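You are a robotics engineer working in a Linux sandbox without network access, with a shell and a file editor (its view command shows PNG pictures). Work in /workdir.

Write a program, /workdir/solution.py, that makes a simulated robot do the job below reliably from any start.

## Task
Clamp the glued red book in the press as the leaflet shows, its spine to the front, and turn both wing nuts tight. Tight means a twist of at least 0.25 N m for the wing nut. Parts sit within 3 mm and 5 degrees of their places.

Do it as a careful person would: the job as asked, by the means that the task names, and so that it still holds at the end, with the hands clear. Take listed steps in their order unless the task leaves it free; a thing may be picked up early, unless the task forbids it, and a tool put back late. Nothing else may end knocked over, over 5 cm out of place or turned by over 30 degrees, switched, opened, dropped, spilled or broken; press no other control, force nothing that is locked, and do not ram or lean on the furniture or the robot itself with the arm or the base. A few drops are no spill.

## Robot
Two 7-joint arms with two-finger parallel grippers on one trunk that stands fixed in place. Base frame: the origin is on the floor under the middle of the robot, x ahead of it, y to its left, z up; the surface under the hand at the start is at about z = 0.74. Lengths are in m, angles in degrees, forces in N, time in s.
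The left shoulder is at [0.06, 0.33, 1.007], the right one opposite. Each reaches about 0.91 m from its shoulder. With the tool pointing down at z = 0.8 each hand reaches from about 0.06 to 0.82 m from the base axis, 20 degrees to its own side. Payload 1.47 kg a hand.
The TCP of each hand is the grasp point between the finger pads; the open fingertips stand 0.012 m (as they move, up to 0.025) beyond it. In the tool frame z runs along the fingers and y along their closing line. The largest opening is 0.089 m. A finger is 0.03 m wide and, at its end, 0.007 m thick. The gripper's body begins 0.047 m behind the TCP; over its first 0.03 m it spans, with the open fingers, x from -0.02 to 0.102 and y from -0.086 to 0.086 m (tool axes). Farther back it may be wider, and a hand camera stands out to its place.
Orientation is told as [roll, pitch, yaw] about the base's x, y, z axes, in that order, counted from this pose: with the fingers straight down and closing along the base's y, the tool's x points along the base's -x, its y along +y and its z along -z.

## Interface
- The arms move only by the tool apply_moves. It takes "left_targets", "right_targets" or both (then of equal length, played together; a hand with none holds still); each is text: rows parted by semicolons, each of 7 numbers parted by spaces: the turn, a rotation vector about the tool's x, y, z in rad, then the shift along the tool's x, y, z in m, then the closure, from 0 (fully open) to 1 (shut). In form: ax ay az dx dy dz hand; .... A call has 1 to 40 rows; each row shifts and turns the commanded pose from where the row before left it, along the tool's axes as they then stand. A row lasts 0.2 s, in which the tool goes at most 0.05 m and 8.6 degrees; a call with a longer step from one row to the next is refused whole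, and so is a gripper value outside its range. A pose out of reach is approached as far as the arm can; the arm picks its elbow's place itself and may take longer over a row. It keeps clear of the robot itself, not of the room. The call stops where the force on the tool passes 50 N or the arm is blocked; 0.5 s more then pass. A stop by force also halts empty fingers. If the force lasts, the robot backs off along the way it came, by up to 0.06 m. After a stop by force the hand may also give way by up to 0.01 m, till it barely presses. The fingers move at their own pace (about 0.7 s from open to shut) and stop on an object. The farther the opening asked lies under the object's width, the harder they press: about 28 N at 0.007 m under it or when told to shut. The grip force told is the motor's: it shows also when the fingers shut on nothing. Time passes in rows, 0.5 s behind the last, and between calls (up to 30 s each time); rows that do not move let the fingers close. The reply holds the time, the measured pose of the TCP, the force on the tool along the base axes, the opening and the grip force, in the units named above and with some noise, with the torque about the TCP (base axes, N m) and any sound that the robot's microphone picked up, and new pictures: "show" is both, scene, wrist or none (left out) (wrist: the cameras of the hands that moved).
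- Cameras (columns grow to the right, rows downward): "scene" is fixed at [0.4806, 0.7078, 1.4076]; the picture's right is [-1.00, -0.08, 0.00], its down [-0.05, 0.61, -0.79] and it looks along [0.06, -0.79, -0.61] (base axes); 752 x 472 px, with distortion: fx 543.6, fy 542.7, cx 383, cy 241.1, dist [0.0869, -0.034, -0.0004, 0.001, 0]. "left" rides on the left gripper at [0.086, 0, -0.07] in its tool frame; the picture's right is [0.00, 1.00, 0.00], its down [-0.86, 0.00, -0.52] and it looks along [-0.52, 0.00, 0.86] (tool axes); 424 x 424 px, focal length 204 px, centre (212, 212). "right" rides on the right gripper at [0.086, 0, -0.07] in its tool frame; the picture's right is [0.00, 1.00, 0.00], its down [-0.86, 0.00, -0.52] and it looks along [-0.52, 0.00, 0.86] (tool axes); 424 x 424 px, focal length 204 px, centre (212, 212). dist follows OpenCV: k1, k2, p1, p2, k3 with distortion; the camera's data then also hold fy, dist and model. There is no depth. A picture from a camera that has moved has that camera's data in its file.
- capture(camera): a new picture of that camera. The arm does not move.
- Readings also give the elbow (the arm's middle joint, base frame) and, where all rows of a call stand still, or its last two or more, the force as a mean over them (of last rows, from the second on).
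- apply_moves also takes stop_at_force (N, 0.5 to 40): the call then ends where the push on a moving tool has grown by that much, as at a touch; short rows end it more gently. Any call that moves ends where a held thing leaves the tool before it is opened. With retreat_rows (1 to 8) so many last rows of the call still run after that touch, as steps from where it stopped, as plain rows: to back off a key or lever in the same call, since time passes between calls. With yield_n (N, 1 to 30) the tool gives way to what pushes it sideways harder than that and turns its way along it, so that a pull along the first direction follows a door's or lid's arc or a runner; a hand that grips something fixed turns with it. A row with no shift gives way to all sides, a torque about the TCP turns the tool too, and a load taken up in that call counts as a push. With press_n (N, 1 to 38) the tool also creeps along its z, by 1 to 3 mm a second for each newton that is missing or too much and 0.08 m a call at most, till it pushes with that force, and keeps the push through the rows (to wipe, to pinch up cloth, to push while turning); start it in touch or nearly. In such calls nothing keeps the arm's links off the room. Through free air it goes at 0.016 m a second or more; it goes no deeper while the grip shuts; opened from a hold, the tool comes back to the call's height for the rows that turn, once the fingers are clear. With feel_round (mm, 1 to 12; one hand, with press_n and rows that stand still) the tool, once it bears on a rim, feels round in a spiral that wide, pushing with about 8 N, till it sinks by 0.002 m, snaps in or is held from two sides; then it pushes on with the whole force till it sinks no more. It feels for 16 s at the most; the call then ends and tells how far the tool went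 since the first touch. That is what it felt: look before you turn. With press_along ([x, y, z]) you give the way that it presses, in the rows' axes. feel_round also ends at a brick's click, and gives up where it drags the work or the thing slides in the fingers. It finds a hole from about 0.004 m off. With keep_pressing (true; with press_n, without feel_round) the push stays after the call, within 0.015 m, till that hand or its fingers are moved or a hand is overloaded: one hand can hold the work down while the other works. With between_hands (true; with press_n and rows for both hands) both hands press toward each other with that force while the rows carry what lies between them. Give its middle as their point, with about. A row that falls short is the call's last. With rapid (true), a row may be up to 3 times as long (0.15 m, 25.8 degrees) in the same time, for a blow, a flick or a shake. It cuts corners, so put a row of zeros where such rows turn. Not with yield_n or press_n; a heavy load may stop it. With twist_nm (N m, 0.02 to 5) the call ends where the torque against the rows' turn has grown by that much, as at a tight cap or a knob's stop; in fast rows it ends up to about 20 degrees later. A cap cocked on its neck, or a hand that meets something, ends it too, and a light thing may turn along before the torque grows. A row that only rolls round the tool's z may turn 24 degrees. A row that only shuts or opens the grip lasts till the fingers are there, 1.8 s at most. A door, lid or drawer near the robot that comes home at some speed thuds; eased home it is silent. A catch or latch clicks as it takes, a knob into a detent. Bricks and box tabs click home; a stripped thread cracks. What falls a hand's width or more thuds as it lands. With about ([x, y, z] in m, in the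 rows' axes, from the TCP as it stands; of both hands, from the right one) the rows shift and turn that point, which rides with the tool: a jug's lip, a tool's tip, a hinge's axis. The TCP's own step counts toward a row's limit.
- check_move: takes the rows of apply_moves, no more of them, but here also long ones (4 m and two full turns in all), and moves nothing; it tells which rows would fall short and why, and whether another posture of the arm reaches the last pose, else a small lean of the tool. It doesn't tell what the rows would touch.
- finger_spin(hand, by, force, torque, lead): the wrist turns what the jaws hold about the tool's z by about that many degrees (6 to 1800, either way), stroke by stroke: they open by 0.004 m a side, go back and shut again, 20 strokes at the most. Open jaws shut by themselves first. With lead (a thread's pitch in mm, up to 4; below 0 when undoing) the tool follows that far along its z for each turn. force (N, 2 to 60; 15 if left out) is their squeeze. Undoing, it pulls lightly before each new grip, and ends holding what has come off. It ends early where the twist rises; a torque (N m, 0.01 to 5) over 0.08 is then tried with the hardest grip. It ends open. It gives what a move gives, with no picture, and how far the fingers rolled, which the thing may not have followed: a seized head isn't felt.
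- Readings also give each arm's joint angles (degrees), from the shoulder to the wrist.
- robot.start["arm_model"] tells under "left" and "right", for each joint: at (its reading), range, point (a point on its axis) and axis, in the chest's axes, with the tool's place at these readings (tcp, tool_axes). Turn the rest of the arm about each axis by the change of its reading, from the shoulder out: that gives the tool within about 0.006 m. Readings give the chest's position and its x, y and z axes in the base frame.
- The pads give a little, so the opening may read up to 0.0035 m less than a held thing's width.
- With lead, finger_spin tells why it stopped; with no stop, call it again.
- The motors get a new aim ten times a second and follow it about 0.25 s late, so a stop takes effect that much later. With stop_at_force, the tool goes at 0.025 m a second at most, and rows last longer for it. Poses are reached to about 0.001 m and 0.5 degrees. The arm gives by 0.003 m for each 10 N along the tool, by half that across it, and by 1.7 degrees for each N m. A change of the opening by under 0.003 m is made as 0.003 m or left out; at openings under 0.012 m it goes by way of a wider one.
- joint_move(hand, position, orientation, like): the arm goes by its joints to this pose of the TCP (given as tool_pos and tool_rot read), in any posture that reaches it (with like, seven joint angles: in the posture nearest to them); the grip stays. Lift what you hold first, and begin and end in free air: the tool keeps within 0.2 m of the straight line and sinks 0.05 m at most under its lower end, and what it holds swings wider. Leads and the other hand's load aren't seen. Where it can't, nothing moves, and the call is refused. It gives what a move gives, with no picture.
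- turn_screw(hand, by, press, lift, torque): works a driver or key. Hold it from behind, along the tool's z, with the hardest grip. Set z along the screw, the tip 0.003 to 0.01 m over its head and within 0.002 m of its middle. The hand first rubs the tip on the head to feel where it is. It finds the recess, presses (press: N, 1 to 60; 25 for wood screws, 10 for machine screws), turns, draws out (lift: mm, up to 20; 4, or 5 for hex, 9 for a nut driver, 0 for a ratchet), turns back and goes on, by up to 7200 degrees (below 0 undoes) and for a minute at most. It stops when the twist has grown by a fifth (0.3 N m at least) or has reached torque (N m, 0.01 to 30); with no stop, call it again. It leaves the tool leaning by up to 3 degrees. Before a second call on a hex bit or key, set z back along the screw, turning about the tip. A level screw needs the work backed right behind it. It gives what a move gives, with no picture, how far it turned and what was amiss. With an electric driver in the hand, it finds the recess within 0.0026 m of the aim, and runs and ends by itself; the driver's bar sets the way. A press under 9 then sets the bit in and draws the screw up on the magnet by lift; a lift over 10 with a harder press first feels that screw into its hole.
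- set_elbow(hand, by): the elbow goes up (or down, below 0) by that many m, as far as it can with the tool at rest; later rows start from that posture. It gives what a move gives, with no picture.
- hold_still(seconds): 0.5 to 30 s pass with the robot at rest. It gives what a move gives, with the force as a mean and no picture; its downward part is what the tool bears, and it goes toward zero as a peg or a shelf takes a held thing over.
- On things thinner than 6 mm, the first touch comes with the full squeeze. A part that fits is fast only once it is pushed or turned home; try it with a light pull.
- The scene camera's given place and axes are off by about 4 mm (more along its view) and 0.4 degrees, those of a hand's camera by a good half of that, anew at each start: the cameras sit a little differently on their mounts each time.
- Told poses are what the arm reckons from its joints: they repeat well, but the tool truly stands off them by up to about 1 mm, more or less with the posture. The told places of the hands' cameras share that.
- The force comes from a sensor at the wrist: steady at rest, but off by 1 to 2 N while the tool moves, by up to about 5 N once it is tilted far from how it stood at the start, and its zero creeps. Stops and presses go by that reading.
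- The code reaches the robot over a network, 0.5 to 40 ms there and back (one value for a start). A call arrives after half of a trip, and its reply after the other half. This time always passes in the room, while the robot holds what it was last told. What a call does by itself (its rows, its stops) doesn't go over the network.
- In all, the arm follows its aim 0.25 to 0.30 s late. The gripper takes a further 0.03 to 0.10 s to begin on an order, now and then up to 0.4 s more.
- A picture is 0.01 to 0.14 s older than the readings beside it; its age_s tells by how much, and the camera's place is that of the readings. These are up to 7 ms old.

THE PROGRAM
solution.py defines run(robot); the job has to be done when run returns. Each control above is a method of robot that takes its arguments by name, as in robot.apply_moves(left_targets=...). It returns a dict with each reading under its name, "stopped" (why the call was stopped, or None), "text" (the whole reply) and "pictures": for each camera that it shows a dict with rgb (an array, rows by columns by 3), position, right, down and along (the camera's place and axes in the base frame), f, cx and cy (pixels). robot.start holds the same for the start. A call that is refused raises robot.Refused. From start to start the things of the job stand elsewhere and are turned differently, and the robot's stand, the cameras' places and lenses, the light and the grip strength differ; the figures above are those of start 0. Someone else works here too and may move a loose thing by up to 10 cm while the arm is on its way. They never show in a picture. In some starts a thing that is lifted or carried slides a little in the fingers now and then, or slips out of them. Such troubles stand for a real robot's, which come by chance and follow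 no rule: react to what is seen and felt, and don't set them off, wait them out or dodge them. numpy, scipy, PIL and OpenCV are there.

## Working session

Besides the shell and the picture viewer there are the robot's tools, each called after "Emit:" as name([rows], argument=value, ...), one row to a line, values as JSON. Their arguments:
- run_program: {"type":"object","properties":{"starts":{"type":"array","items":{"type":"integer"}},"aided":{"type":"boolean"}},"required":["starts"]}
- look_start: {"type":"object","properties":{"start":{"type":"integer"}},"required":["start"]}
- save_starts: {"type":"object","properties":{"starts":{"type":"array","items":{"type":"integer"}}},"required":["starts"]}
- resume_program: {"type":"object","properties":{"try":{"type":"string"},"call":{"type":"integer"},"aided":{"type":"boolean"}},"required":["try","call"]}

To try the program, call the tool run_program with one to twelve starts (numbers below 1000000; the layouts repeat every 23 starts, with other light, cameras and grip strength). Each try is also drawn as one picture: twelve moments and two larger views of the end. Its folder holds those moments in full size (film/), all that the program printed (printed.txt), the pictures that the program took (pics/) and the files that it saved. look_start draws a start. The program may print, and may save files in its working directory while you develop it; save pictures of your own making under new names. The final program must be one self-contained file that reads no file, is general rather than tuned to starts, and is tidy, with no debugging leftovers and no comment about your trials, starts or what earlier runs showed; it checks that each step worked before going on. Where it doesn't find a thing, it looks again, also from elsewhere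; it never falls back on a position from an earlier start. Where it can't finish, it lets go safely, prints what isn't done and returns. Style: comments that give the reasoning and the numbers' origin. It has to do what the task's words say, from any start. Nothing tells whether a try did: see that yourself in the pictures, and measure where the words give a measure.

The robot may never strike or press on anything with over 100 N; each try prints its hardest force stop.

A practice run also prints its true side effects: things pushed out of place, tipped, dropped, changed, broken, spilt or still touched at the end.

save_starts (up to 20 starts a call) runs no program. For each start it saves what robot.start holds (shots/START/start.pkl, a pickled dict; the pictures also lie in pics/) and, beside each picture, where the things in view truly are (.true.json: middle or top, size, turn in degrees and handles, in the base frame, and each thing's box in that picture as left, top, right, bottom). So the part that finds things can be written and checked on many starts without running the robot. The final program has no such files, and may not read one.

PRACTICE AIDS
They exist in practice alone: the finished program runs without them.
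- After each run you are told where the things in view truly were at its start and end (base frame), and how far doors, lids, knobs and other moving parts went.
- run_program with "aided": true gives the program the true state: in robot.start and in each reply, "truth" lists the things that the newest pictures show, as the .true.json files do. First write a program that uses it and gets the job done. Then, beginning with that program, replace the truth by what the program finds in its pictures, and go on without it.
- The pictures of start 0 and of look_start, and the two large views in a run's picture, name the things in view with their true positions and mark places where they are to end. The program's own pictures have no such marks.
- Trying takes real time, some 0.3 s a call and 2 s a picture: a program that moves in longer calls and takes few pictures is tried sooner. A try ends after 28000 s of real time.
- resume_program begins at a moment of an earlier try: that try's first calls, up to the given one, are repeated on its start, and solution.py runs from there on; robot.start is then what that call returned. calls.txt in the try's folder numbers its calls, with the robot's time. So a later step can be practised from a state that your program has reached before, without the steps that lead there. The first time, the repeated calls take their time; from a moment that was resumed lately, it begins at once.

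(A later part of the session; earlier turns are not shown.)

```bash
cd /workdir; ls; wc -l src/*.py; cat build.sh; cat src/10_geometry.py src/20_kit.py
```

```text
build.sh
dbg.py
dev.py
explib.py
head.sh
kin.py
lg.sh
m1.pkl
m1.py
m2.py
m3.py
m4.py
meas.py
ov.py
pics
res.sh
runs
seq1.py
seq2.py
seq3.py
seq4.py
seq5.py
short.py
shots
solution.py
src
src_031
start0
t1.py
t2.py
t3.py
t3p.py
t4.py
t5.py
tools.py
tp.py
tr.sh
v
x_survey.py
  144 src/10_geometry.py
   62 src/20_kit.py
  233 src/30_vision.py
  165 src/40_arm.py
  207 src/50_bench.py
  459 src/60_job.py
 1270 total
#!/bin/bash
cd /workdir
cat src/[0-9]*.py > solution.py
for f in "$@"; do cat $f >> solution.py; done
import contextlib
import functools
import itertools

import cv2
import numpy as np
from scipy.spatial.transform import Rotation

X, Y, Z = np.eye(3)


# ---------------------------------------------------------------------------- geometry

def turn(axis, degrees):
    return Rotation.from_rotvec(np.radians(degrees) * unit(axis)).as_matrix()


def unit(v):
    return v / (np.linalg.norm(v, axis=-1, keepdims=True) + 1e-12)


def pose(place=(0, 0, 0), axes=np.eye(3)):
    T = np.eye(4)
    T[:3, :3], T[:3, 3] = axes, place
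    return T


def at(T, points):
    return np.asarray(points, float) @ T[:3, :3].T + T[:3, 3]


def inv(T):
    return np.linalg.inv(T)


def shifted(T, by):
    return pose(by) @ T


def turned(T, point, axis, degrees):
    return pose(point, turn(axis, degrees)) @ pose(-np.asarray(point)) @ T


def twist_of(T):
    """Shift and rotation vector of a pose, as six numbers."""
    return np.r_[T[:3, 3], Rotation.from_matrix(T[:3, :3]).as_rotvec(degrees=True)]


def pose_of(twist):
    return pose(twist[:3], Rotation.from_rotvec(twist[3:], degrees=True).as_matrix())


def bearing(v):
    return np.degrees(np.arctan2(v[1], v[0]))


def wrap(degrees, period=360):
    return (degrees + period / 2) % period - period / 2


class Prism:
    """A convex solid: an outline swept along one axis, of one material."""

    def __init__(self, outline, span, axis=2, stuff=None):
        ring = np.array(outline, float)
        n = len(ring)
        side = unit((np.roll(ring, -1, 0) - ring)[:, ::-1] * [1, -1])
        side *= np.sign(side[0] @ (ring[0] - ring.mean(0)))
        self.corners = np.vstack([np.insert(ring, axis, w, 1) for w in sorted(span)])
        self.normals = np.vstack([np.insert(side, axis, 0, 1), -np.eye(3)[axis], np.eye(3)[axis]])
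        self.offsets = (self.corners @ self.normals.T).max(0)
        self.stuff = stuff
        self.edges = [(self.corners[a], self.corners[b], self.normals[f], self.normals[g])
                      for i in range(n) for a, b, f, g in ((i, (i + 1) % n, i, n),
                                                           (n + i, n + (i + 1) % n, i, n + 1),
                                                           (i, n + i, (i - 1) % n, i))]

    def gap(self, points):
        """Distance to the solid, negative inside; it errs on the small side near corners."""
        return (points @ self.normals.T - self.offsets).max(1)

    def hides(self, points, eye, grow):
        room = self.offsets + grow - points @ self.normals.T
        rate = (eye - points) @ self.normals.T
        t = room / np.where(abs(rate) < 1e-9, 1e-9, rate)
        return np.where(rate < 0, t, 0).max(1) < np.where(rate >= 0, t, 1).min(1)


def rectangle(xs, ys):
    return [(xs[0], ys[0]), (xs[1], ys[0]), (xs[1], ys[1]), (xs[0], ys[1])]


def circle(x, y, radius, n=24):
    a = np.arange(n) * 2 * np.pi / n
    return (x, y) + radius / np.cos(np.pi / n) ** 0.5 * np.c_[np.cos(a), np.sin(a)]


def box(xs, ys, zs, stuff=None):
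    return Prism(rectangle(xs, ys), zs, 2, stuff)


class Shape:
    """Solids, and the rims of holes in their top faces, with points spaced along all edges."""

    def __init__(self, solids, rims=(), spacing=4):
        self.solids, self.rims = solids, [np.insert(np.array(r, float), 2, z, 1) for r, z in rims]
        edges = [(*e, s.stuff) for s in solids for e in s.edges]
        edges += [(a, b, Z, Z, None) for rim in self.rims for a, b in zip(rim, np.roll(rim, 1, 0))]
        rows = []
        for a, b, f, g, stuff in edges:
            n = max(1, round(np.linalg.norm(b - a) / spacing))
            crease = f @ g < 0.7 or f is g
            rows += [(a + (b - a) * (i + 0.5) / n, unit(b - a), f, g, crease, stuff) for i in range(n)]
        (self.points, self.tangents, self.face_a, self.face_b,
         self.crease, self.stuff) = map(np.array, zip(*rows))
        self.corners = np.vstack([s.corners for s in solids])
        self.low, self.high = self.corners.min(0), self.corners.max(0)
        self.middle = (self.low + self.high) / 2
        self.radius = np.linalg.norm(self.corners - self.middle, axis=1).max()

    def touches(self, points, margin):
        points = points[((points > self.low - margin) & (points < self.high + margin)).all(1)]
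        return len(points) > 0 and any(s.gap(points).min() < margin for s in self.solids)


class Thing:
    def __init__(self, name, shape, T=None):
        self.name, self.shape, self.T = name, shape, T

    @property
    def place(self):
        return self.T[:3, 3]

    def hides(self, points, eye, grow):
        back = inv(self.T)
        points, eye = at(back, points), at(back, eye)
        return np.any([s.hides(points, eye, grow) for s in self.shape.solids], axis=0)

    def touches(self, other, margin):
        """Whether the edges of either come within the margin of the other's solids."""
        apart = np.linalg.norm(at(self.T, self.shape.middle) - at(other.T, other.shape.middle))
        return apart < self.shape.radius + other.shape.radius + margin and any(
            a.shape.touches(at(inv(a.T) @ b.T, np.vstack([b.shape.corners, b.shape.points])), margin)
            for a, b in ((self, other), (other, self)))


# ---------------------------------------------------------------------------- the kit and the hand
# Sizes were measured on the parts. The bed's frame lies on the mat midway between the rods, with x
# toward the fence and y along the rods' line. A part's frame lies under its middle, with y along it.

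SIDES = (1, -1)
QUADRANTS = list(itertools.product(SIDES, SIDES))
MAT_X, MAT_Y, MAT_THICK = (-205, 95), (-420, 420), 9
BED_FRONT, BED_TOP = -45.4, 46
ROD_Y, ROD_TOP = 105, 129
SLOT_X, SLOT_FLOOR, FENCE_FACE = 52.6, 34, 48.6
BOOK_WIDE, BOOK_TOP, BOARD_TOP, BAR_TOP, WASHER_TOP = 108, 70, 96, 118, 120
STRIP_TOP = 8
PITCH = 1.5

# The mat with what is fixed on it: pegs for fence and book, strips for the washers, stops for the bed.
KIT = Shape([box(MAT_X, MAT_Y, (-MAT_THICK, 0), 'mat')] +
            [box((-177 + a * 5, -177 + a * 12), (270 + b * 26, 270 + b * 44), (0, 10), 'beech') for a, b in QUADRANTS] +
            [box((40 + a * 13, 40 + a * 21), (270 + b * 41, 270 + b * 59), (0, 30), 'beech') for a, b in QUADRANTS] +
            [box((-77, -37), (y - 7.7, y + 7.7), (0, STRIP_TOP), 'beech') for y in (-220, -320)] +
            [box((a * x, a * 82.8), (b * y, b * 127.5), (0, 4.7), 'beech')
             for a, b in QUADRANTS for x, y in ((75.7, 96), (51, 120.8))], spacing=7)
SLOT = (rectangle((46.9, 58.5), (-61.7, 61.7)), BED_TOP)
BED = Shape([box((BED_FRONT, 67.8), (-125, 125), (22, BED_TOP), 'beech')] +
            [box((-75, 75), (s * 91, s * 119), (0, 22), 'beech') for s in SIDES] +
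            [Prism(circle(0, s * ROD_Y, 5, 12), (BED_TOP, ROD_TOP - 0.5)) for s in SIDES], [SLOT])
STATION = Shape(KIT.solids + BED.solids, [SLOT], spacing=5)
# The table, and the space behind the mat in which the leaflet leans back.
ROOM = Shape([box((-250, 500), (-700, 700), (-60, -MAT_THICK)),
              Prism([(112, -9), (245, 270), (500, 270), (500, -9)], (-700, 700), 1)], spacing=100)

FENCE = Shape([box((-4, 4), (-60, 60), (0, 32), 'walnut')])
LYING_FENCE = Shape([box((-16, 16), (-60, 60), (0, 8), 'walnut')])
BOOK = Shape([box((-12, 12), (-76, 76), (0, 105.3), 'red')])      # without the spine's rounding
BOARD = Shape([box((-47, 47), (-80, 80), (0, 10), 'beech'), box((-17.75, 17.75), (-65, 65), (10, 26), 'beech')])
BAR = Shape([box((-19, 19), (-125, 125), (0, 22), 'walnut')], [(circle(0, s * ROD_Y, 5.35), 22) for s in SIDES])
WASHER = Shape([Prism(circle(0, 0, 15, 36), (0, 2))], [(circle(0, 0, 5.2), 2)])
WING = np.array([(9, 1.2), (21, 8.7), (26, 18.7), (24.3, 23), (20, 25), (8.7, 12.7)])
NUT = Shape([Prism(circle(0, 0, 10.5), (0, 13), stuff='brass')] +
            [Prism(WING * (s, 1), (-1.7, 1.7), 0, 'brass') for s in SIDES], [(circle(0, 0, 5), 13)], spacing=2.5)

FULL_OPEN = 88.8
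HALF_FINGER = 15


def tip_beyond(width):
    """How far the fingertips stand beyond the TCP: they swing on 55 mm links."""
    return np.sqrt(55 ** 2 - (width / 2 - 9.3) ** 2) - 30


@functools.cache
def hand_shape(width, with_camera=True):
    """The gripper at an opening, in its tool frame."""
    y, z = width / 2, tip_beyond(width)
    out, back = (np.interp(width, (0, 24, FULL_OPEN), v) for v in ((52, 63, 87), (-38, -45, -68)))
    finger = np.array([(y, z), (y + 7, z), (y + 13, z - 11), (y + 13, z - 45), (y, z - 45)])
    links = np.array([(y + 5, z - 45), (y + 13, z - 30), (y + 27, z - 38), (out, back), (out, back - 14), (20, -90)])
    solids = [box((-36, 36), (-51, 51), (-155, -48)), box((-57, -36), (-17, 17), (-119, -82)),
              box((-48, 48), (-48, 48), (-290, -155))]
    solids += [Prism(side * (s, 1), (-half, half), 0) for s in SIDES for side, half in ((finger, HALF_FINGER), (links, 14))]
    return Shape(solids + [box((36, 112), (-23, 23), (-102, -62))] * with_camera, spacing=6)
```

```bash
cd /workdir; cat src/30_vision.py
```

```text
# ---------------------------------------------------------------------------- pictures

# Each material's hue (degrees), saturation and lightness, in logarithms against the grey mat.
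TINTS = {'beech': ((-66, -41), (0.17, 0.58), (-0.55, 9)),
         'walnut': ((-44, -16), (0.15, 0.68), (-9, 0.12)),
         'red': ((-20, 15), (0.55, 9), (-9, 9)),
         'brass': ((-88, -60), (0.48, 9), (-9, 9)),
         'mat': ((-999, 999), (-9, 0.13), (-0.9, 9))}


class View:
    """A picture of a hand's camera, with the place it was taken from."""

    def __init__(self, picture, hand):
        axes = np.array([picture['right'], picture['down'], picture['along']]).T
        self.told = hand.base @ pose(np.array(picture['position']) * 1000, Rotation.from_matrix(axes).as_matrix())
        self.hand = hand
        self.gripper = Thing('hand', hand_shape(round(hand.width), False), hand.T)
        self.focal = picture['f']
        self.centre = np.array([picture['cx'], picture['cy']]) - 0.5
        self.rgb = cv2.GaussianBlur(picture['rgb'].astype(np.float32), (0, 0), 0.6)
        self.size = self.rgb.shape[0]
        self.free = cv2.dilate(self.outline([self.gripper]), np.ones((5, 5), np.uint8)) == 0
        # Mat, floor and gripper are all grey, which undoes the camera's exposure and cast.
        log = np.log(self.rgb + 8)
        grey = log[(abs(log[..., 0] - log[..., 2] + 0.11) < 0.22) & (log[..., 1] > 4) & self.free]
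        red, green, blue = np.moveaxis(log - (np.median(grey, 0) if len(grey) > 500 else (4.49, 4.57, 4.6)), 2, 0)
        self.colour = np.degrees(np.arctan2(blue - green, red - green)), np.hypot(blue - green, red - green), green
        self.maps = {}

    def likeness(self, stuff):
        """How much each pixel looks like a material, from 0 to 1."""
        if stuff not in self.maps:
            ramps = [np.clip(np.minimum(v - lo, hi - v) / soft + 0.5, 0, 1)
                     for v, (lo, hi), soft in zip(self.colour, TINTS[stuff], (7, 0.1, 0.3))]
            self.maps[stuff] = np.prod(ramps, axis=0).astype(np.float32)
        return self.maps[stuff]

    @property
    def camera(self):
        return self.told @ self.hand.mount

    def project(self, points):
        c = at(inv(self.camera), points)
        return c[:, :2] / np.maximum(c[:, 2:], 1) * self.focal + self.centre

    def outline(self, things):
        """Mask of the pixels that these things cover."""
        mask = np.zeros((self.size, self.size), np.uint8)
        for thing in things:
            T = inv(self.camera) @ thing.T
            for solid in thing.shape.solids:
                ends = at(T, [e[:2] for e in solid.edges])
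                ends = np.vstack([ends, ends[:, ::-1]])
                a, b = ends[ends[:, 0, 2] > 5].transpose(1, 0, 2)
                if len(a):
                    # Edges that pass the camera are cut off just before it.
                    cut = a + (b - a) * np.minimum(1, (a[:, 2:] - 5) / np.maximum(a[:, 2:] - b[:, 2:], 1e-9))
                    px = (cut[:, :2] / cut[:, 2:] * self.focal + self.centre) * 8
                    cv2.fillConvexPoly(mask, cv2.convexHull(px.round().astype(np.int32)), 1, shift=3)
        return mask

    def has_colour_of(self, thing):
        """Whether the thing's material shows where it should; a washer only mirrors what is round it."""
        stuff, covered = thing.shape.solids[0].stuff, (self.outline([thing]) > 0) & self.free
        return covered.any() and (stuff is None or self.likeness(stuff)[covered].mean() > 0.2)

    def edges_of(self, thing, others):
        """The points of a thing's edges that should show, and which of them are on its outline."""
        shape, eye = thing.shape, self.camera[:3, 3]
        sight = unit(at(inv(thing.T), eye) - shape.points)
        a, b = (shape.face_a * sight).sum(1), (shape.face_b * sight).sum(1)
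        rim = (a > 0) ^ (b > 0)
        # A crease beside a face seen edge on is too near the next edge to be told from it.
        index = np.flatnonzero(rim | shape.crease & (np.minimum(a, b) > 0.2))
        points = at(thing.T, shape.points[index])
        px = self.project(points).round().astype(int)
        ok = ((px > 5) & (px < self.size - 6)).all(1) & (at(inv(self.camera), points)[:, 2] > 25)
        ok[ok] = self.free[px[ok, 1], px[ok, 0]] | ~self.gripper.hides(points[ok], eye, 1)
        for other in {thing, *others}:
            ok[ok] = ~other.hides(points[ok], eye, -0.2)
        return index[ok], rim[index[ok]]

    def match(self, thing, index, rim, reach):
        """Look across each edge, up to reach pixels, for where it lies in the picture.

        Gives the points, the pixels they are off by, how those change as a point moves, and which were found.
        """
        shape, R = thing.shape, thing.T[:3, :3]
        points = at(thing.T, shape.points[index])
        px = self.project(points)
        slope = np.stack([self.project(points + e * 0.01) - px for e in (X, Y, Z)], axis=2) / 0.01
        along = unit(np.einsum('nij,nj->ni', slope, shape.tangents[index] @ R.T))
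        across = along[:, ::-1] * [1, -1]
        gain = np.einsum('ni,nij->nj', across, slope)
        outward = np.where((gain * ((shape.face_a + shape.face_b)[index] @ R.T)).sum(1) < 0, -1, 1)[:, None]
        across, gain = across * outward, gain * outward

        steps = np.arange(-reach - 2, reach + 2.01, 0.5)
        grid = (px[:, None, None] + steps[:, None, None] * across[:, None, None] +
                np.array([-1, 0, 1])[:, None] * along[:, None, None]).astype(np.float32).reshape(len(px), -1, 2)

        def profile(image):
            return cv2.remap(image, grid, None, cv2.INTER_CUBIC).reshape(len(px), len(steps), 3, -1).mean(2)

        rgb = profile(self.rgb)
        step = np.linalg.norm(rgb[:, 2:] - rgb[:, :-2], axis=2)
        before, here, after = step[:, 2:-4], step[:, 3:-3], step[:, 4:-2]
        contrast = here / (rgb[:, 4:-4].mean(2) + 40)
        score = np.sqrt(contrast) * np.exp(-0.5 * (steps[4:-4] / (0.6 * reach)) ** 2)
        score *= (here > before) & (here >= after) & (contrast > 0.035)
        for stuff in TINTS.keys() & set(shape.stuff[index]):
            # On its outline the thing's own material should end.
            like = profile(self.likeness(stuff))[..., 0]
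            chosen = rim & (shape.stuff[index] == stuff)
            score[chosen] *= np.exp(like[:, :-8] - like[:, 8:])[chosen]
        best = np.arange(len(px)), score.argmax(1)
        bend = np.minimum(before[best] - 2 * here[best] + after[best], -1e-6)
        miss = steps[4:-4][best[1]] + 0.25 * (before[best] - after[best]) / bend
        return points, miss, gain, score[best] > 0


def fit(views, free, others, reaches=(6, 4, 2.5, 2), hands=()):
    """Move things until their edges lie on those in the pictures; gives the share of each thing's that do.

    free tells for each thing how far it may be off: three shifts and three turns in its own axes.
    The mounts of the cameras of the given hands are fitted along with them.
    """
    things = list(free)
    start = [t.T for t in things] + [h.mount for h in hands]
    spread = np.concatenate([*free.values(), *[(2.5, 2.5, 5, 0.25, 0.25, 0.25)] * len(hands)])
    moved = np.zeros(len(spread))
    for reach in reaches:
        rows, misses = [np.zeros((0, len(spread)))], [[]]
        owner, seen = [[]], np.zeros(len(things))
        for view, (i, thing) in itertools.product(views, enumerate(things)):
            index, rim = view.edges_of(thing, [*things, *others])
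            seen[i] += len(index)
            if not len(index):
                continue
            points, miss, gain, found = view.match(thing, index, rim, reach)
            J = np.zeros((len(points), len(spread)))
            movers = [(i, thing.T, 1)] + [(len(things) + k, view.camera, -1) for k, h in enumerate(hands) if h is view.hand]
            for k, T, sign in movers:
                J[:, 6 * k:6 * k + 6] = sign * np.c_[gain @ T[:3, :3], np.radians(np.cross(points - T[:3, 3], gain)) @ T[:3, :3]]
            rows.append(J[found])
            misses.append(miss[found])
            owner.append(np.full(found.sum(), i))
        J, miss, owner = np.vstack(rows), np.concatenate(misses), np.concatenate(owner)
        change = np.zeros(len(spread))
        for _ in range(8):
            # Neighbouring points err alike, so each counts as if it were good to a pixel only.
            weight = 1 / (1 + ((miss - J @ change) / (reach / 5)) ** 2)
            change = np.linalg.solve(J.T @ (J * weight[:, None]) + np.diag(spread ** -2.0),
                                     J.T @ (weight * miss) - moved / spread ** 2)
        moved += change
        poses = [T @ pose_of(m) for T, m in zip(start, moved.reshape(-1, 6))]
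        for thing, T in zip(things, poses):
            thing.T = T
        for hand, T in zip(hands, poses[len(things):]):
            hand.mount = T
    close = abs(miss - J @ change) < 0.9
    return [(close & (owner == i)).sum() / (seen[i] + 4) for i in range(len(things))]


def search(view, shape, height, xs, ys, others, yaws, count=3):
    """The likeliest poses, best first, of a shape that stands at a height anywhere in xs by ys.

    The picture is mapped onto a level plane through the thing. There a shift of the thing is
    nearly a shift of its outline, so one correlation tries all places of a tile for one yaw.
    """
    cell = 1.25 if shape.radius < 40 else 3.0
    eye, level = view.camera[:3, 3], height + shape.middle[2]
    half = int((shape.radius * 1.15 + 12) / cell)
    stuffs = TINTS.keys() & {s.stuff for s in shape.solids}
    like = np.max([view.likeness(s) for s in stuffs], axis=0) - 0.5 if stuffs else 0 * view.rgb[..., 0]
    open_ = (view.free & (view.outline(others) == 0)).astype(np.float32)

    def template(middle, yaw):
        T = pose((*middle, height), turn(Z, yaw))

        def flat(points):
            d = at(T, points) - eye
            return (eye[:2] + d[:, :2] * (level - eye[2]) / d[:, 2:] - middle) / cell + half

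        body = np.zeros((2 * half + 1,) * 2, np.uint8)
        for solid in shape.solids:
            cv2.fillConvexPoly(body, cv2.convexHull((flat(solid.corners) * 8).astype(np.int32)), 1, shift=3)
        border = cv2.dilate(body, None, iterations=4) - body
        sight = at(inv(T), eye) - shape.points
        a, b = (shape.face_a * sight).sum(1) > 0, (shape.face_b * sight).sum(1) > 0
        shows = (a ^ b) | (a & b & shape.crease)
        px = flat(shape.points[shows])
        way = unit(flat(shape.points[shows] + shape.tangents[shows]) - px) @ [1, 1j]
        lines = np.zeros(body.shape, complex)
        np.add.at(lines, tuple(np.clip(px.round().astype(int), 0, 2 * half).T[::-1]), -way ** 2 / len(px))
        return np.dstack([body / body.sum() - border / border.sum(), lines.real, lines.imag]).astype(np.float32)

    def tile(middle, span, yaws):
        slide = int(span / cell)
        ticks = np.arange(-half - slide, half + slide + 1) * cell
        gx, gy = np.meshgrid(middle[0] + ticks, middle[1] + ticks)
        grid = view.project(np.c_[gx.ravel(), gy.ravel(), np.full(gx.size, level)])
        grid = grid.astype(np.float32).reshape(*gx.shape, 2)
        shown, tint, rgb = (cv2.remap(im, grid, None, cv2.INTER_LINEAR) for im in (open_, like, view.rgb))
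        if (shown * (tint >= 0))[half:-half, half:-half].sum() < 10:
            return
        # Edges go in by twice their direction, so that it doesn't matter which side is the lighter.
        slope = sum((cv2.Sobel(c, -1, 1, 0) + 1j * cv2.Sobel(c, -1, 0, 1)) ** 2 for c in cv2.split(np.log(rgb + 40)))
        slope = slope / (abs(slope) + 0.25) * cv2.erode(shown, None)
        image = np.dstack([tint * shown, slope.real, slope.imag]).astype(np.float32)
        for yaw in yaws:
            score = cv2.matchTemplate(image, template(middle, yaw), cv2.TM_CCORR)
            for _ in range(count):
                _, top, _, spot = cv2.minMaxLoc(score)
                yield top, middle + (np.array(spot) - slide) * cell, yaw
                cv2.circle(score, spot, int(18 / cell), -1, -1)

    def best_of(found):
        best = []
        for f in sorted(found, key=lambda f: -f[0]):
            if len(best) < count and all(np.linalg.norm(f[1] - b[1]) > 18 for b in best):
                best.append(f)
        return best

    middles = itertools.product(*[np.linspace(*r, 2 * int(np.ceil(np.ptp(r) / 100)) + 1)[1::2] for r in (xs, ys)])
    best = best_of(f for middle in middles for f in tile(np.array(middle), 50, yaws))
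    # The outline of a tall thing changes across a tile, so each find is tried again in a tile of its own.
    for _ in range(2):
        best = best_of(best + [f for _, middle, _ in best for f in tile(middle, 18, yaws)])
    return [(score, pose((*middle, height), turn(Z, yaw))) for score, middle, yaw in best]
```

```bash
cd /workdir; cat src/40_arm.py src/50_bench.py
```

```text
# ---------------------------------------------------------------------------- an arm

DOWN = np.diag([-1.0, 1, -1])
# The wrist gets 649 mm from the shoulder. With the elbow quite straight the arm may bend the
# wrong way and stay so, hence a margin.
REACH = 644


class Trouble(Exception):
    """A step did not go as it should."""


def tool_axes(spin, lean=0, toward=0):
    """Fingers down, spun about the vertical, then leant so that they point toward a bearing."""
    return turn(turn(Z, toward) @ Y, -lean) @ turn(Z, spin) @ DOWN


def swing_of(R):
    """The rotation vector that leans the fingers from straight down to where they point."""
    return unit(np.cross(-Z, R[:, 2])) * np.degrees(np.arccos(np.clip(-R[2, 2], -1, 1)))


def between(A, B, step, degrees):
    """Evenly spaced poses from A, left out, to B."""
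    move = twist_of(inv(A) @ B)
    n = int(max(np.linalg.norm(move[:3]) / step, np.linalg.norm(move[3:]) / degrees)) + 1
    return [A @ pose_of(move * i / n) for i in range(1, n + 1)]


class Hand:
    def __init__(self, robot, side):
        self.robot, self.side, self.sign = robot, side, 1 if side == 'left' else -1
        self.shoulder = np.array(robot.start['chest position']) * 1000 + (60, self.sign * 330, 0)
        self.mount = np.eye(4)            # where the camera truly sits, from where it is told to
        self.base = np.eye(4)             # makes this arm's reckoning agree with the other's
        self.load = self.hold = None      # the thing in the fingers, and its pose in the tool frame
        self.gripped = 0                  # the opening at which the fingers met it
        self.read(robot.start)
        self.aim, self.opening = self.T, FULL_OPEN

    def read(self, reply):
        def get(name):
            return np.array(reply[f'{self.side}_{name}'])

        axes = Rotation.from_euler('xyz', get('tool_rot'), degrees=True).as_matrix() @ DOWN
        self.T = self.base @ pose(get('tool_pos') * 1000, axes)
        self.width = float(get('gripper_width')) * 1000
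        self.force, self.torque, self.joints = get('force'), get('wrist_torque'), get('joint angles')
        if self.load:
            self.load.T = self.T @ self.hold

    # What the arm can reach

    def azimuth(self, T):
        return bearing(T[:3, 3] - self.shoulder)

    def stretch(self, T):
        """Shoulder to wrist: the wrist lies 247 mm behind the TCP and 76 mm to the side."""
        d = T[:3, 3] - self.shoulder
        along = d @ T[:3, 2]
        return np.hypot(np.sqrt(max(d @ d - along ** 2, 0)) - 76, along - 247)

    def eased(self, T, pivot=None, axis=None, reach=REACH + 1.5):
        """The pose, leant away from the shoulder just as far as it takes to reach it."""
        if pivot is None:
            pivot = (T @ self.hold if self.load else T)[:3, 3]
        away = np.cross(T[:3, 2], T[:3, 3] - self.shoulder)
        axis = away if axis is None else axis * np.sign(axis @ away)
        for degrees in np.arange(0, 60, 0.25):
            U = turned(T, pivot, axis, degrees)
            if self.stretch(U) <= reach:
                break
        return U

    def wind(self, T, near=180):
        """How far the last joint is wound up at a pose: it has about 20 to 340 degrees."""
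        upright = Rotation.from_rotvec(-swing_of(T[:3, :3]), degrees=True).as_matrix() @ T[:3, :3]
        return near + wrap(self.sign * (bearing(-upright[:, 0]) - self.azimuth(T)) - near)

    def line(self, A, B):
        """Poses from A to B that spin the way round that the last joint allows."""
        ends = [np.r_[T[:3, 3], swing_of(T[:3, :3]), self.azimuth(T) + self.sign * self.wind(T, near)]
                for T, near in ((A, self.joints[6] + 180), (B, 180))]
        d = ends[1] - ends[0]
        n = int(max(np.linalg.norm(d[:3]) / 30, (np.linalg.norm(d[3:6]) + abs(d[6])) / 7)) + 1
        return [self.eased(pose(e[:3], Rotation.from_rotvec(e[3:6], degrees=True).as_matrix() @ tool_axes(e[6])))
                for e in np.linspace(*ends, n + 1)[1:]]

    # Moving

    def rows(self, poses):
        steps = [twist_of(inv(A) @ B) for A, B in zip([self.aim, *poses], poses)]
        return ';'.join(' '.join(f'{v:.6f}' for v in (*np.radians(s[3:]), *s[:3] / 1000, 1 - self.opening / FULL_OPEN))
                        for s in steps)

    def play(self, poses, opening=None, **stop):
        """Go through the poses; tells whether the stop asked for came about."""
        self.opening = self.opening if opening is None else min(opening, FULL_OPEN)
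        for i in range(0, len(poses), 40):
            part = poses[i:i + 40]
            if self.arrive(self.robot.apply_moves(**{f'{self.side}_targets': self.rows(part)}, **stop), part[-1], bool(stop)):
                return True
        return False

    def arrive(self, reply, T, may_stop=False):
        """Take in the reply to a move toward T; tells whether it was stopped."""
        self.read(reply)
        short = np.linalg.norm((self.T - T)[:3, 3]) > 6 or 'out of reach' in reply['text']
        # Rows add to the commanded pose, which a stop sets back to where the tool is.
        self.aim = self.T if reply['stopped'] or short else T
        if self.load and self.width < self.gripped - 4:
            lost, self.load, lost.T = self.load, None, None
            raise Trouble(f'the {lost.name} slipped out of the fingers')
        if (reply['stopped'] or short) and not (reply['stopped'] and may_stop):
            raise Trouble(f'the {self.side} arm did not get where it should')
        return bool(reply['stopped'])

    def straight(self, A, B, step=20):
        return [self.eased(T) for T in between(A, B, step, 6)]

    def move(self, T, step=20, **more):
        return self.play(self.straight(self.aim, T, step), **more)

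    def feel(self, T, force):
        """Go toward a pose until the hand meets something; tells whether it did."""
        return self.move(T, 2.5, stop_at_force=force)

    def settle(self, T, within):
        """Go to a pose nearby, finely. The joints stick by chance within a millimetre, so come at it anew till it is met."""
        aim = T
        for _ in range(6):
            self.play(self.straight(self.aim, shifted(aim, (-2, 2, 3)), 10) + [shifted(aim, (-2, -2, 3))] * 2 + [aim] * 2)
            off = (T - self.T)[:3, 3]
            if np.linalg.norm(off[:2]) < within:
                break
            aim = shifted(aim, off / 3)

    def grip(self, opening):
        self.play([self.aim], opening)

    def roll(self, degrees, advance=0, **stop):
        """Turn about the fingers' own axis, which may go in longer rows than other turns."""
        shares = np.linspace(0, 1, int(abs(degrees) / 20) + 2)[1:]
        return self.play([self.aim @ pose(Z * advance * s, turn(Z, degrees * s)) for s in shares], **stop)

    def swing(self, T):
        """Go by the joints to a pose in free air, elbow up and wrist unflipped. Long runs of rows would flip it."""
        told = inv(self.base) @ T
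        angles = Rotation.from_matrix(told[:3, :3] @ DOWN).as_euler('xyz', degrees=True)
        wrist = [110, 0, 50, self.wind(T) - 180]
        for shoulder in ([15 - self.sign * self.azimuth(T), 10, -15], self.joints[:3]):
            with contextlib.suppress(self.robot.Refused):
                reply = self.robot.joint_move(hand=self.side, position=(told[:3, 3] / 1000).tolist(),
                                              orientation=angles.tolist(), like=[float(q) for q in (*shoulder, *wrist)])
                return self.arrive(reply, T)
        self.play(self.line(self.aim, T))

    def rest(self):
        self.read(self.robot.hold_still(seconds=0.5))

    def look(self):
        self.rest()
        return View(self.robot.capture(camera=self.side)['pictures'][self.side], self)


# ---------------------------------------------------------------------------- knowing the bench

# How far a thing may be off from where it is thought to be, as shifts and turns in its own axes.
RESTING = (8, 8, 0.2, 0.1, 0.1, 8)
IN_LOCATORS = (1.5, 1.5, 0.1, 0.03, 0.03, 0.7)
ON_ROD = (0.5, 0.5, 3, 0.1, 0.1, 15)
IN_FINGERS = (0.6, 1, 5, 1.5, 0.5, 0.5)
# A thing counts as seen where this share of its edges is.
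SEEN = 0.55

# Places of the TCP over the bed's frame for the left hand, with spin, lean and its bearing. The first
# three see the bed from three sides, which tells the camera's mount; the others see the hand's side.
LOOKOUTS = [((-90, 120, 205), 60, 20, -70), ((-70, 0, 205), 160, 35, -15), ((-70, -60, 210), 250, 15, 60),
            ((-150, 290, 205), 180, 25, 0), ((-110, 380, 205), 90, 25, -90)]
MORE_LOOKOUTS = [((-190, 90, 205), 150, 25, -30), ((-40, 300, 210), 170, 30, -10), ((-150, 430, 205), 200, 25, 20)]


class Bench:
    """Where things are, and how a hand gets about among them."""

    def __init__(self, robot):
        self.robot = robot
        self.left, self.right = self.hands = Hand(robot, 'left'), Hand(robot, 'right')
        self.kit, self.bed = Thing('mat', KIT), Thing('bed', BED)
        self.book, self.board = Thing('book', BOOK), Thing('pressing board', BOARD)
        self.bar, self.fence = Thing('cross bar', BAR), Thing('fence', FENCE)
        self.washers = [Thing('washer', WASHER) for _ in SIDES]
        self.nuts = [Thing('wing nut', NUT) for _ in SIDES]
        self.parts = [self.book, self.board, self.bar, self.fence, *self.nuts, *self.washers]
        self.seats = {}                   # the parts that are in the press, in the bed's frame
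        self.out = set(self.hands)        # the hands that are not parked

    def things(self, *but):
        return [t for t in (self.kit, self.bed, *self.parts) if t.T is not None and t not in but]

    def hand_for(self, part):
        """The kit has fence, book and board on the left, the rest on the right."""
        return self.left if part in (self.fence, self.book, self.board) else self.right

    def on_bed(self, T):
        return inv(self.bed.T) @ T

    # Getting about

    def clear(self, T, opening, margin, but=()):
        """Whether a hand at this pose keeps a margin from everything."""
        body = Thing('hand', hand_shape(round(opening)), T)
        return not any(body.touches(other, margin) for other in (Thing('room', ROOM, self.kit.T), *self.things(*but)))

    def travel(self, hand, goal, opening=None):
        """Bring a hand to a pose, with the other one out of its way."""
        for other in self.out - {hand}:
            self.park(other)
        self.out.add(hand)
        self.cross(hand, goal, opening)

    def cross(self, hand, goal, opening=None):
        """Up, across and down. A move by the joints may sag 50 mm, so it starts that far over the rods."""
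        body = hand_shape(round(hand.width)).corners
        if hand.load:
            body = np.vstack([body, at(hand.hold, hand.load.shape.corners)])
        hang = -min((body @ T[2, :3]).min() for T in [hand.aim, *hand.line(hand.aim, goal)])
        level = self.kit.place[2] + ROD_TOP + 52 + hang
        A, B = (shifted(T, Z * max(0, level - T[2, 3])) for T in (hand.aim, goal))
        if A[2, 3] > hand.aim[2, 3] + 5:
            hand.move(A)
        hand.swing(hand.eased(B))
        if B[2, 3] > goal[2, 3] + 1 or opening not in (None, hand.opening):
            hand.move(goal, opening=opening)

    def park(self, hand):
        """Aside of the kit and high, where the other arm has the whole bench to itself."""
        self.cross(hand, pose(hand.shoulder + (320, hand.sign * 120, 20), tool_axes(hand.sign * 90)))
        self.out.discard(hand)

    def look_from(self, hand, lookout):
        (x, y, z), spin, lean, toward = lookout
        self.travel(hand, pose(at(self.kit.T, (x, hand.sign * y, z)), tool_axes(hand.sign * spin, lean, hand.sign * toward)),
                    FULL_OPEN)
        return hand.look()

    # Finding things

    def survey(self):
        """Find the press, calibrate both cameras on it, and find the parts."""
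        self.kit.T = self.guess_press()
        self.park(self.left)
        taken = {}
        for hand in (self.right, self.left):
            views = taken[hand] = [self.look_from(hand, lookout) for lookout in LOOKOUTS]
            T = self.calibrate(hand, views)
            if self.bed.T is None:
                self.kit.T = self.bed.T = T
            else:
                hand.base = self.kit.T @ inv(T)
                hand.T, hand.aim = hand.base @ hand.T, hand.base @ hand.aim
                for view in views:
                    view.told, view.gripper.T = hand.base @ view.told, hand.base @ view.gripper.T
        for part in self.parts:
            hand = self.hand_for(part)
            ys = sorted((hand.sign * 480, hand.sign * -60))
            if not any(self.spot(part, taken[hand][i], (-280, 110), ys, taken[hand]) for i in (3, 4, 0, 1)):
                self.find(part)

    def guess_press(self):
        """The bed roughly: in the first pictures, else from higher up. The mat lies on the table at 740."""
        views = [View(self.robot.start['pictures'][hand.side], hand) for hand in self.hands]
        for hand in (*self.hands, None):
            found = [f for view in views
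                     for f in search(view, BED, 740 + MAT_THICK, (480, 880), (-300, 300), [], range(-18, 19, 6), 1)]
            score, T = max(found, key=lambda f: f[0], default=(0, None))
            if score > 0.45:
                return T
            if hand:
                hand.swing(pose((430, hand.sign * 200, 1120), tool_axes(hand.sign * 20, 15)))
                views = [hand.look()]
        raise Trouble('the press is not in sight')

    def calibrate(self, hand, views):
        """Fit the camera's mount so that all views agree on one pose of bed and mat; gives that pose."""
        x, y, z = self.kit.place
        guesses = [f for view in views[:3]
                   for f in search(view, BED, z, (x - 100, x + 100), (y - 100, y + 100), [], range(-18, 19, 3), 2)]
        for _, T in sorted(guesses, key=lambda f: -f[0]):
            station, hand.mount = Thing('station', STATION, T), np.eye(4)
            share, = fit(views, {station: (20, 20, 2, 0.05, 0.05, 5)}, self.things(self.kit, self.bed),
                         (12, 8, 5, 3, 2, 2), [hand])
            if share > 0.65:
                return station.T
        raise Trouble(f'the {hand.side} camera does not make out the press')

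    def levels(self, part):
        """The tops that a part may rest on: height and extent in the bed's frame."""
        stack = BOARD_TOP if self.board in self.seats else BOOK_TOP if self.book in self.seats else BED_TOP
        tops = [(0, MAT_X, MAT_Y), (-MAT_THICK, (-300, 150), (-520, 520)), (stack, (-60, 70), (-125, 125))]
        return tops + [(STRIP_TOP, (-80, -34), (-335, -205))] * (part.shape is WASHER)

    def spot(self, part, view, xs, ys, views=None):
        """Search a picture for a part within xs by ys of the bed's frame; tells whether it is there."""
        others = self.things(part)
        yaws = [0] if part.shape is WASHER else np.arange(-90, 90, np.clip(600 // part.shape.radius, 5, 15))
        best = 0
        shapes = (FENCE, LYING_FENCE) if part is self.fence else (part.shape,)
        for (level, top_x, top_y), shape in itertools.product(self.levels(part), shapes):
            low, high = np.maximum([xs[0], ys[0]], [top_x[0], top_y[0]]), np.minimum([xs[1], ys[1]], [top_x[1], top_y[1]])
            if (high - low < 10).any():
                continue
            area = at(self.kit.T, [(x, y, level) for x, y in rectangle(*np.c_[low, high])])
            masks = [t for t in others if t is not self.kit and t.T[2, 3] + t.shape.high[2] > area[0, 2] + 5 and
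                     not (t is self.bed and level > STRIP_TOP)]
            for score, T in search(view, shape, area[:, 2].mean(), *np.c_[area.min(0), area.max(0)][:2], masks, yaws):
                trial = Thing(part.name, shape, T)
                if score < 0.3:
                    break
                share, = fit(views or [view], {trial: self.resting(trial)}, others, (9, 6, 4, 2.5, 2))
                x, y, _ = at(inv(self.kit.T), trial.place)
                if level < 0 and MAT_X[0] + 3 < x < MAT_X[1] and MAT_Y[0] + 3 < y < MAT_Y[1] - 3:
                    continue
                if (share > SEEN and share + score / 4 > best and view.has_colour_of(trial) and
                        not any(trial.touches(t, -3) or t.shape is shape and np.linalg.norm(t.place - trial.place) < 18
                                for t in others)):
                    best, part.shape, part.T = share + score / 4, shape, trial.T
        return best > 0

    @staticmethod
    def resting(part):
        """RESTING for a part whichever of its faces is down."""
        return np.abs(np.reshape(RESTING, (2, 3)) @ np.eye(3)[np.argsort(abs(part.T[2, :3]), kind='stable')]).ravel()

    def best_fit(self, view, part, guesses, spread):
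        """Fit a part from one guess after another, till one fits well; gives the best share."""
        best = -1
        for guess in guesses:
            trial = Thing(part.name, part.shape, guess)
            share, = fit([view], {trial: spread}, self.things(part))
            if share > best + 0.06:
                best, part.T = share, trial.T
            if best > 0.78:
                break
        return best

    def follow(self, part, view):
        """Refine a part's pose in a picture, or search that for it; tells whether it is seen."""
        last, part.T = part.T, None
        trial = Thing(part.name, part.shape, last)
        if fit([view], {trial: self.resting(trial)}, self.things())[0] > SEEN:
            part.T = trial.T
            return True
        x, y, _ = (inv(self.kit.T) @ last)[:3, 3]
        return self.spot(part, view, (x - 130, x + 130), (y - 130, y + 130))

    def find(self, part):
        """Look for a part all over the bench, from one lookout after another."""
        part.T = None
        hands = sorted(self.hands, key=lambda hand: hand is not self.hand_for(part))
        for hand, lookout in itertools.product(hands, LOOKOUTS[3:] + LOOKOUTS[:2] + MORE_LOOKOUTS):
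            if self.spot(part, self.look_from(hand, lookout), (-300, 150), (-520, 520)):
                return
        raise Trouble(f'the {part.name} is nowhere to be seen')

    def watch_press(self, view):
        """Take the bed's pose anew: it has play, and each posture of an arm reckons a little differently."""
        fit([view], {self.bed: IN_LOCATORS}, self.things(self.bed), (4, 2.5, 2))
        for part, seat in self.seats.items():
            part.T = self.bed.T @ seat
```

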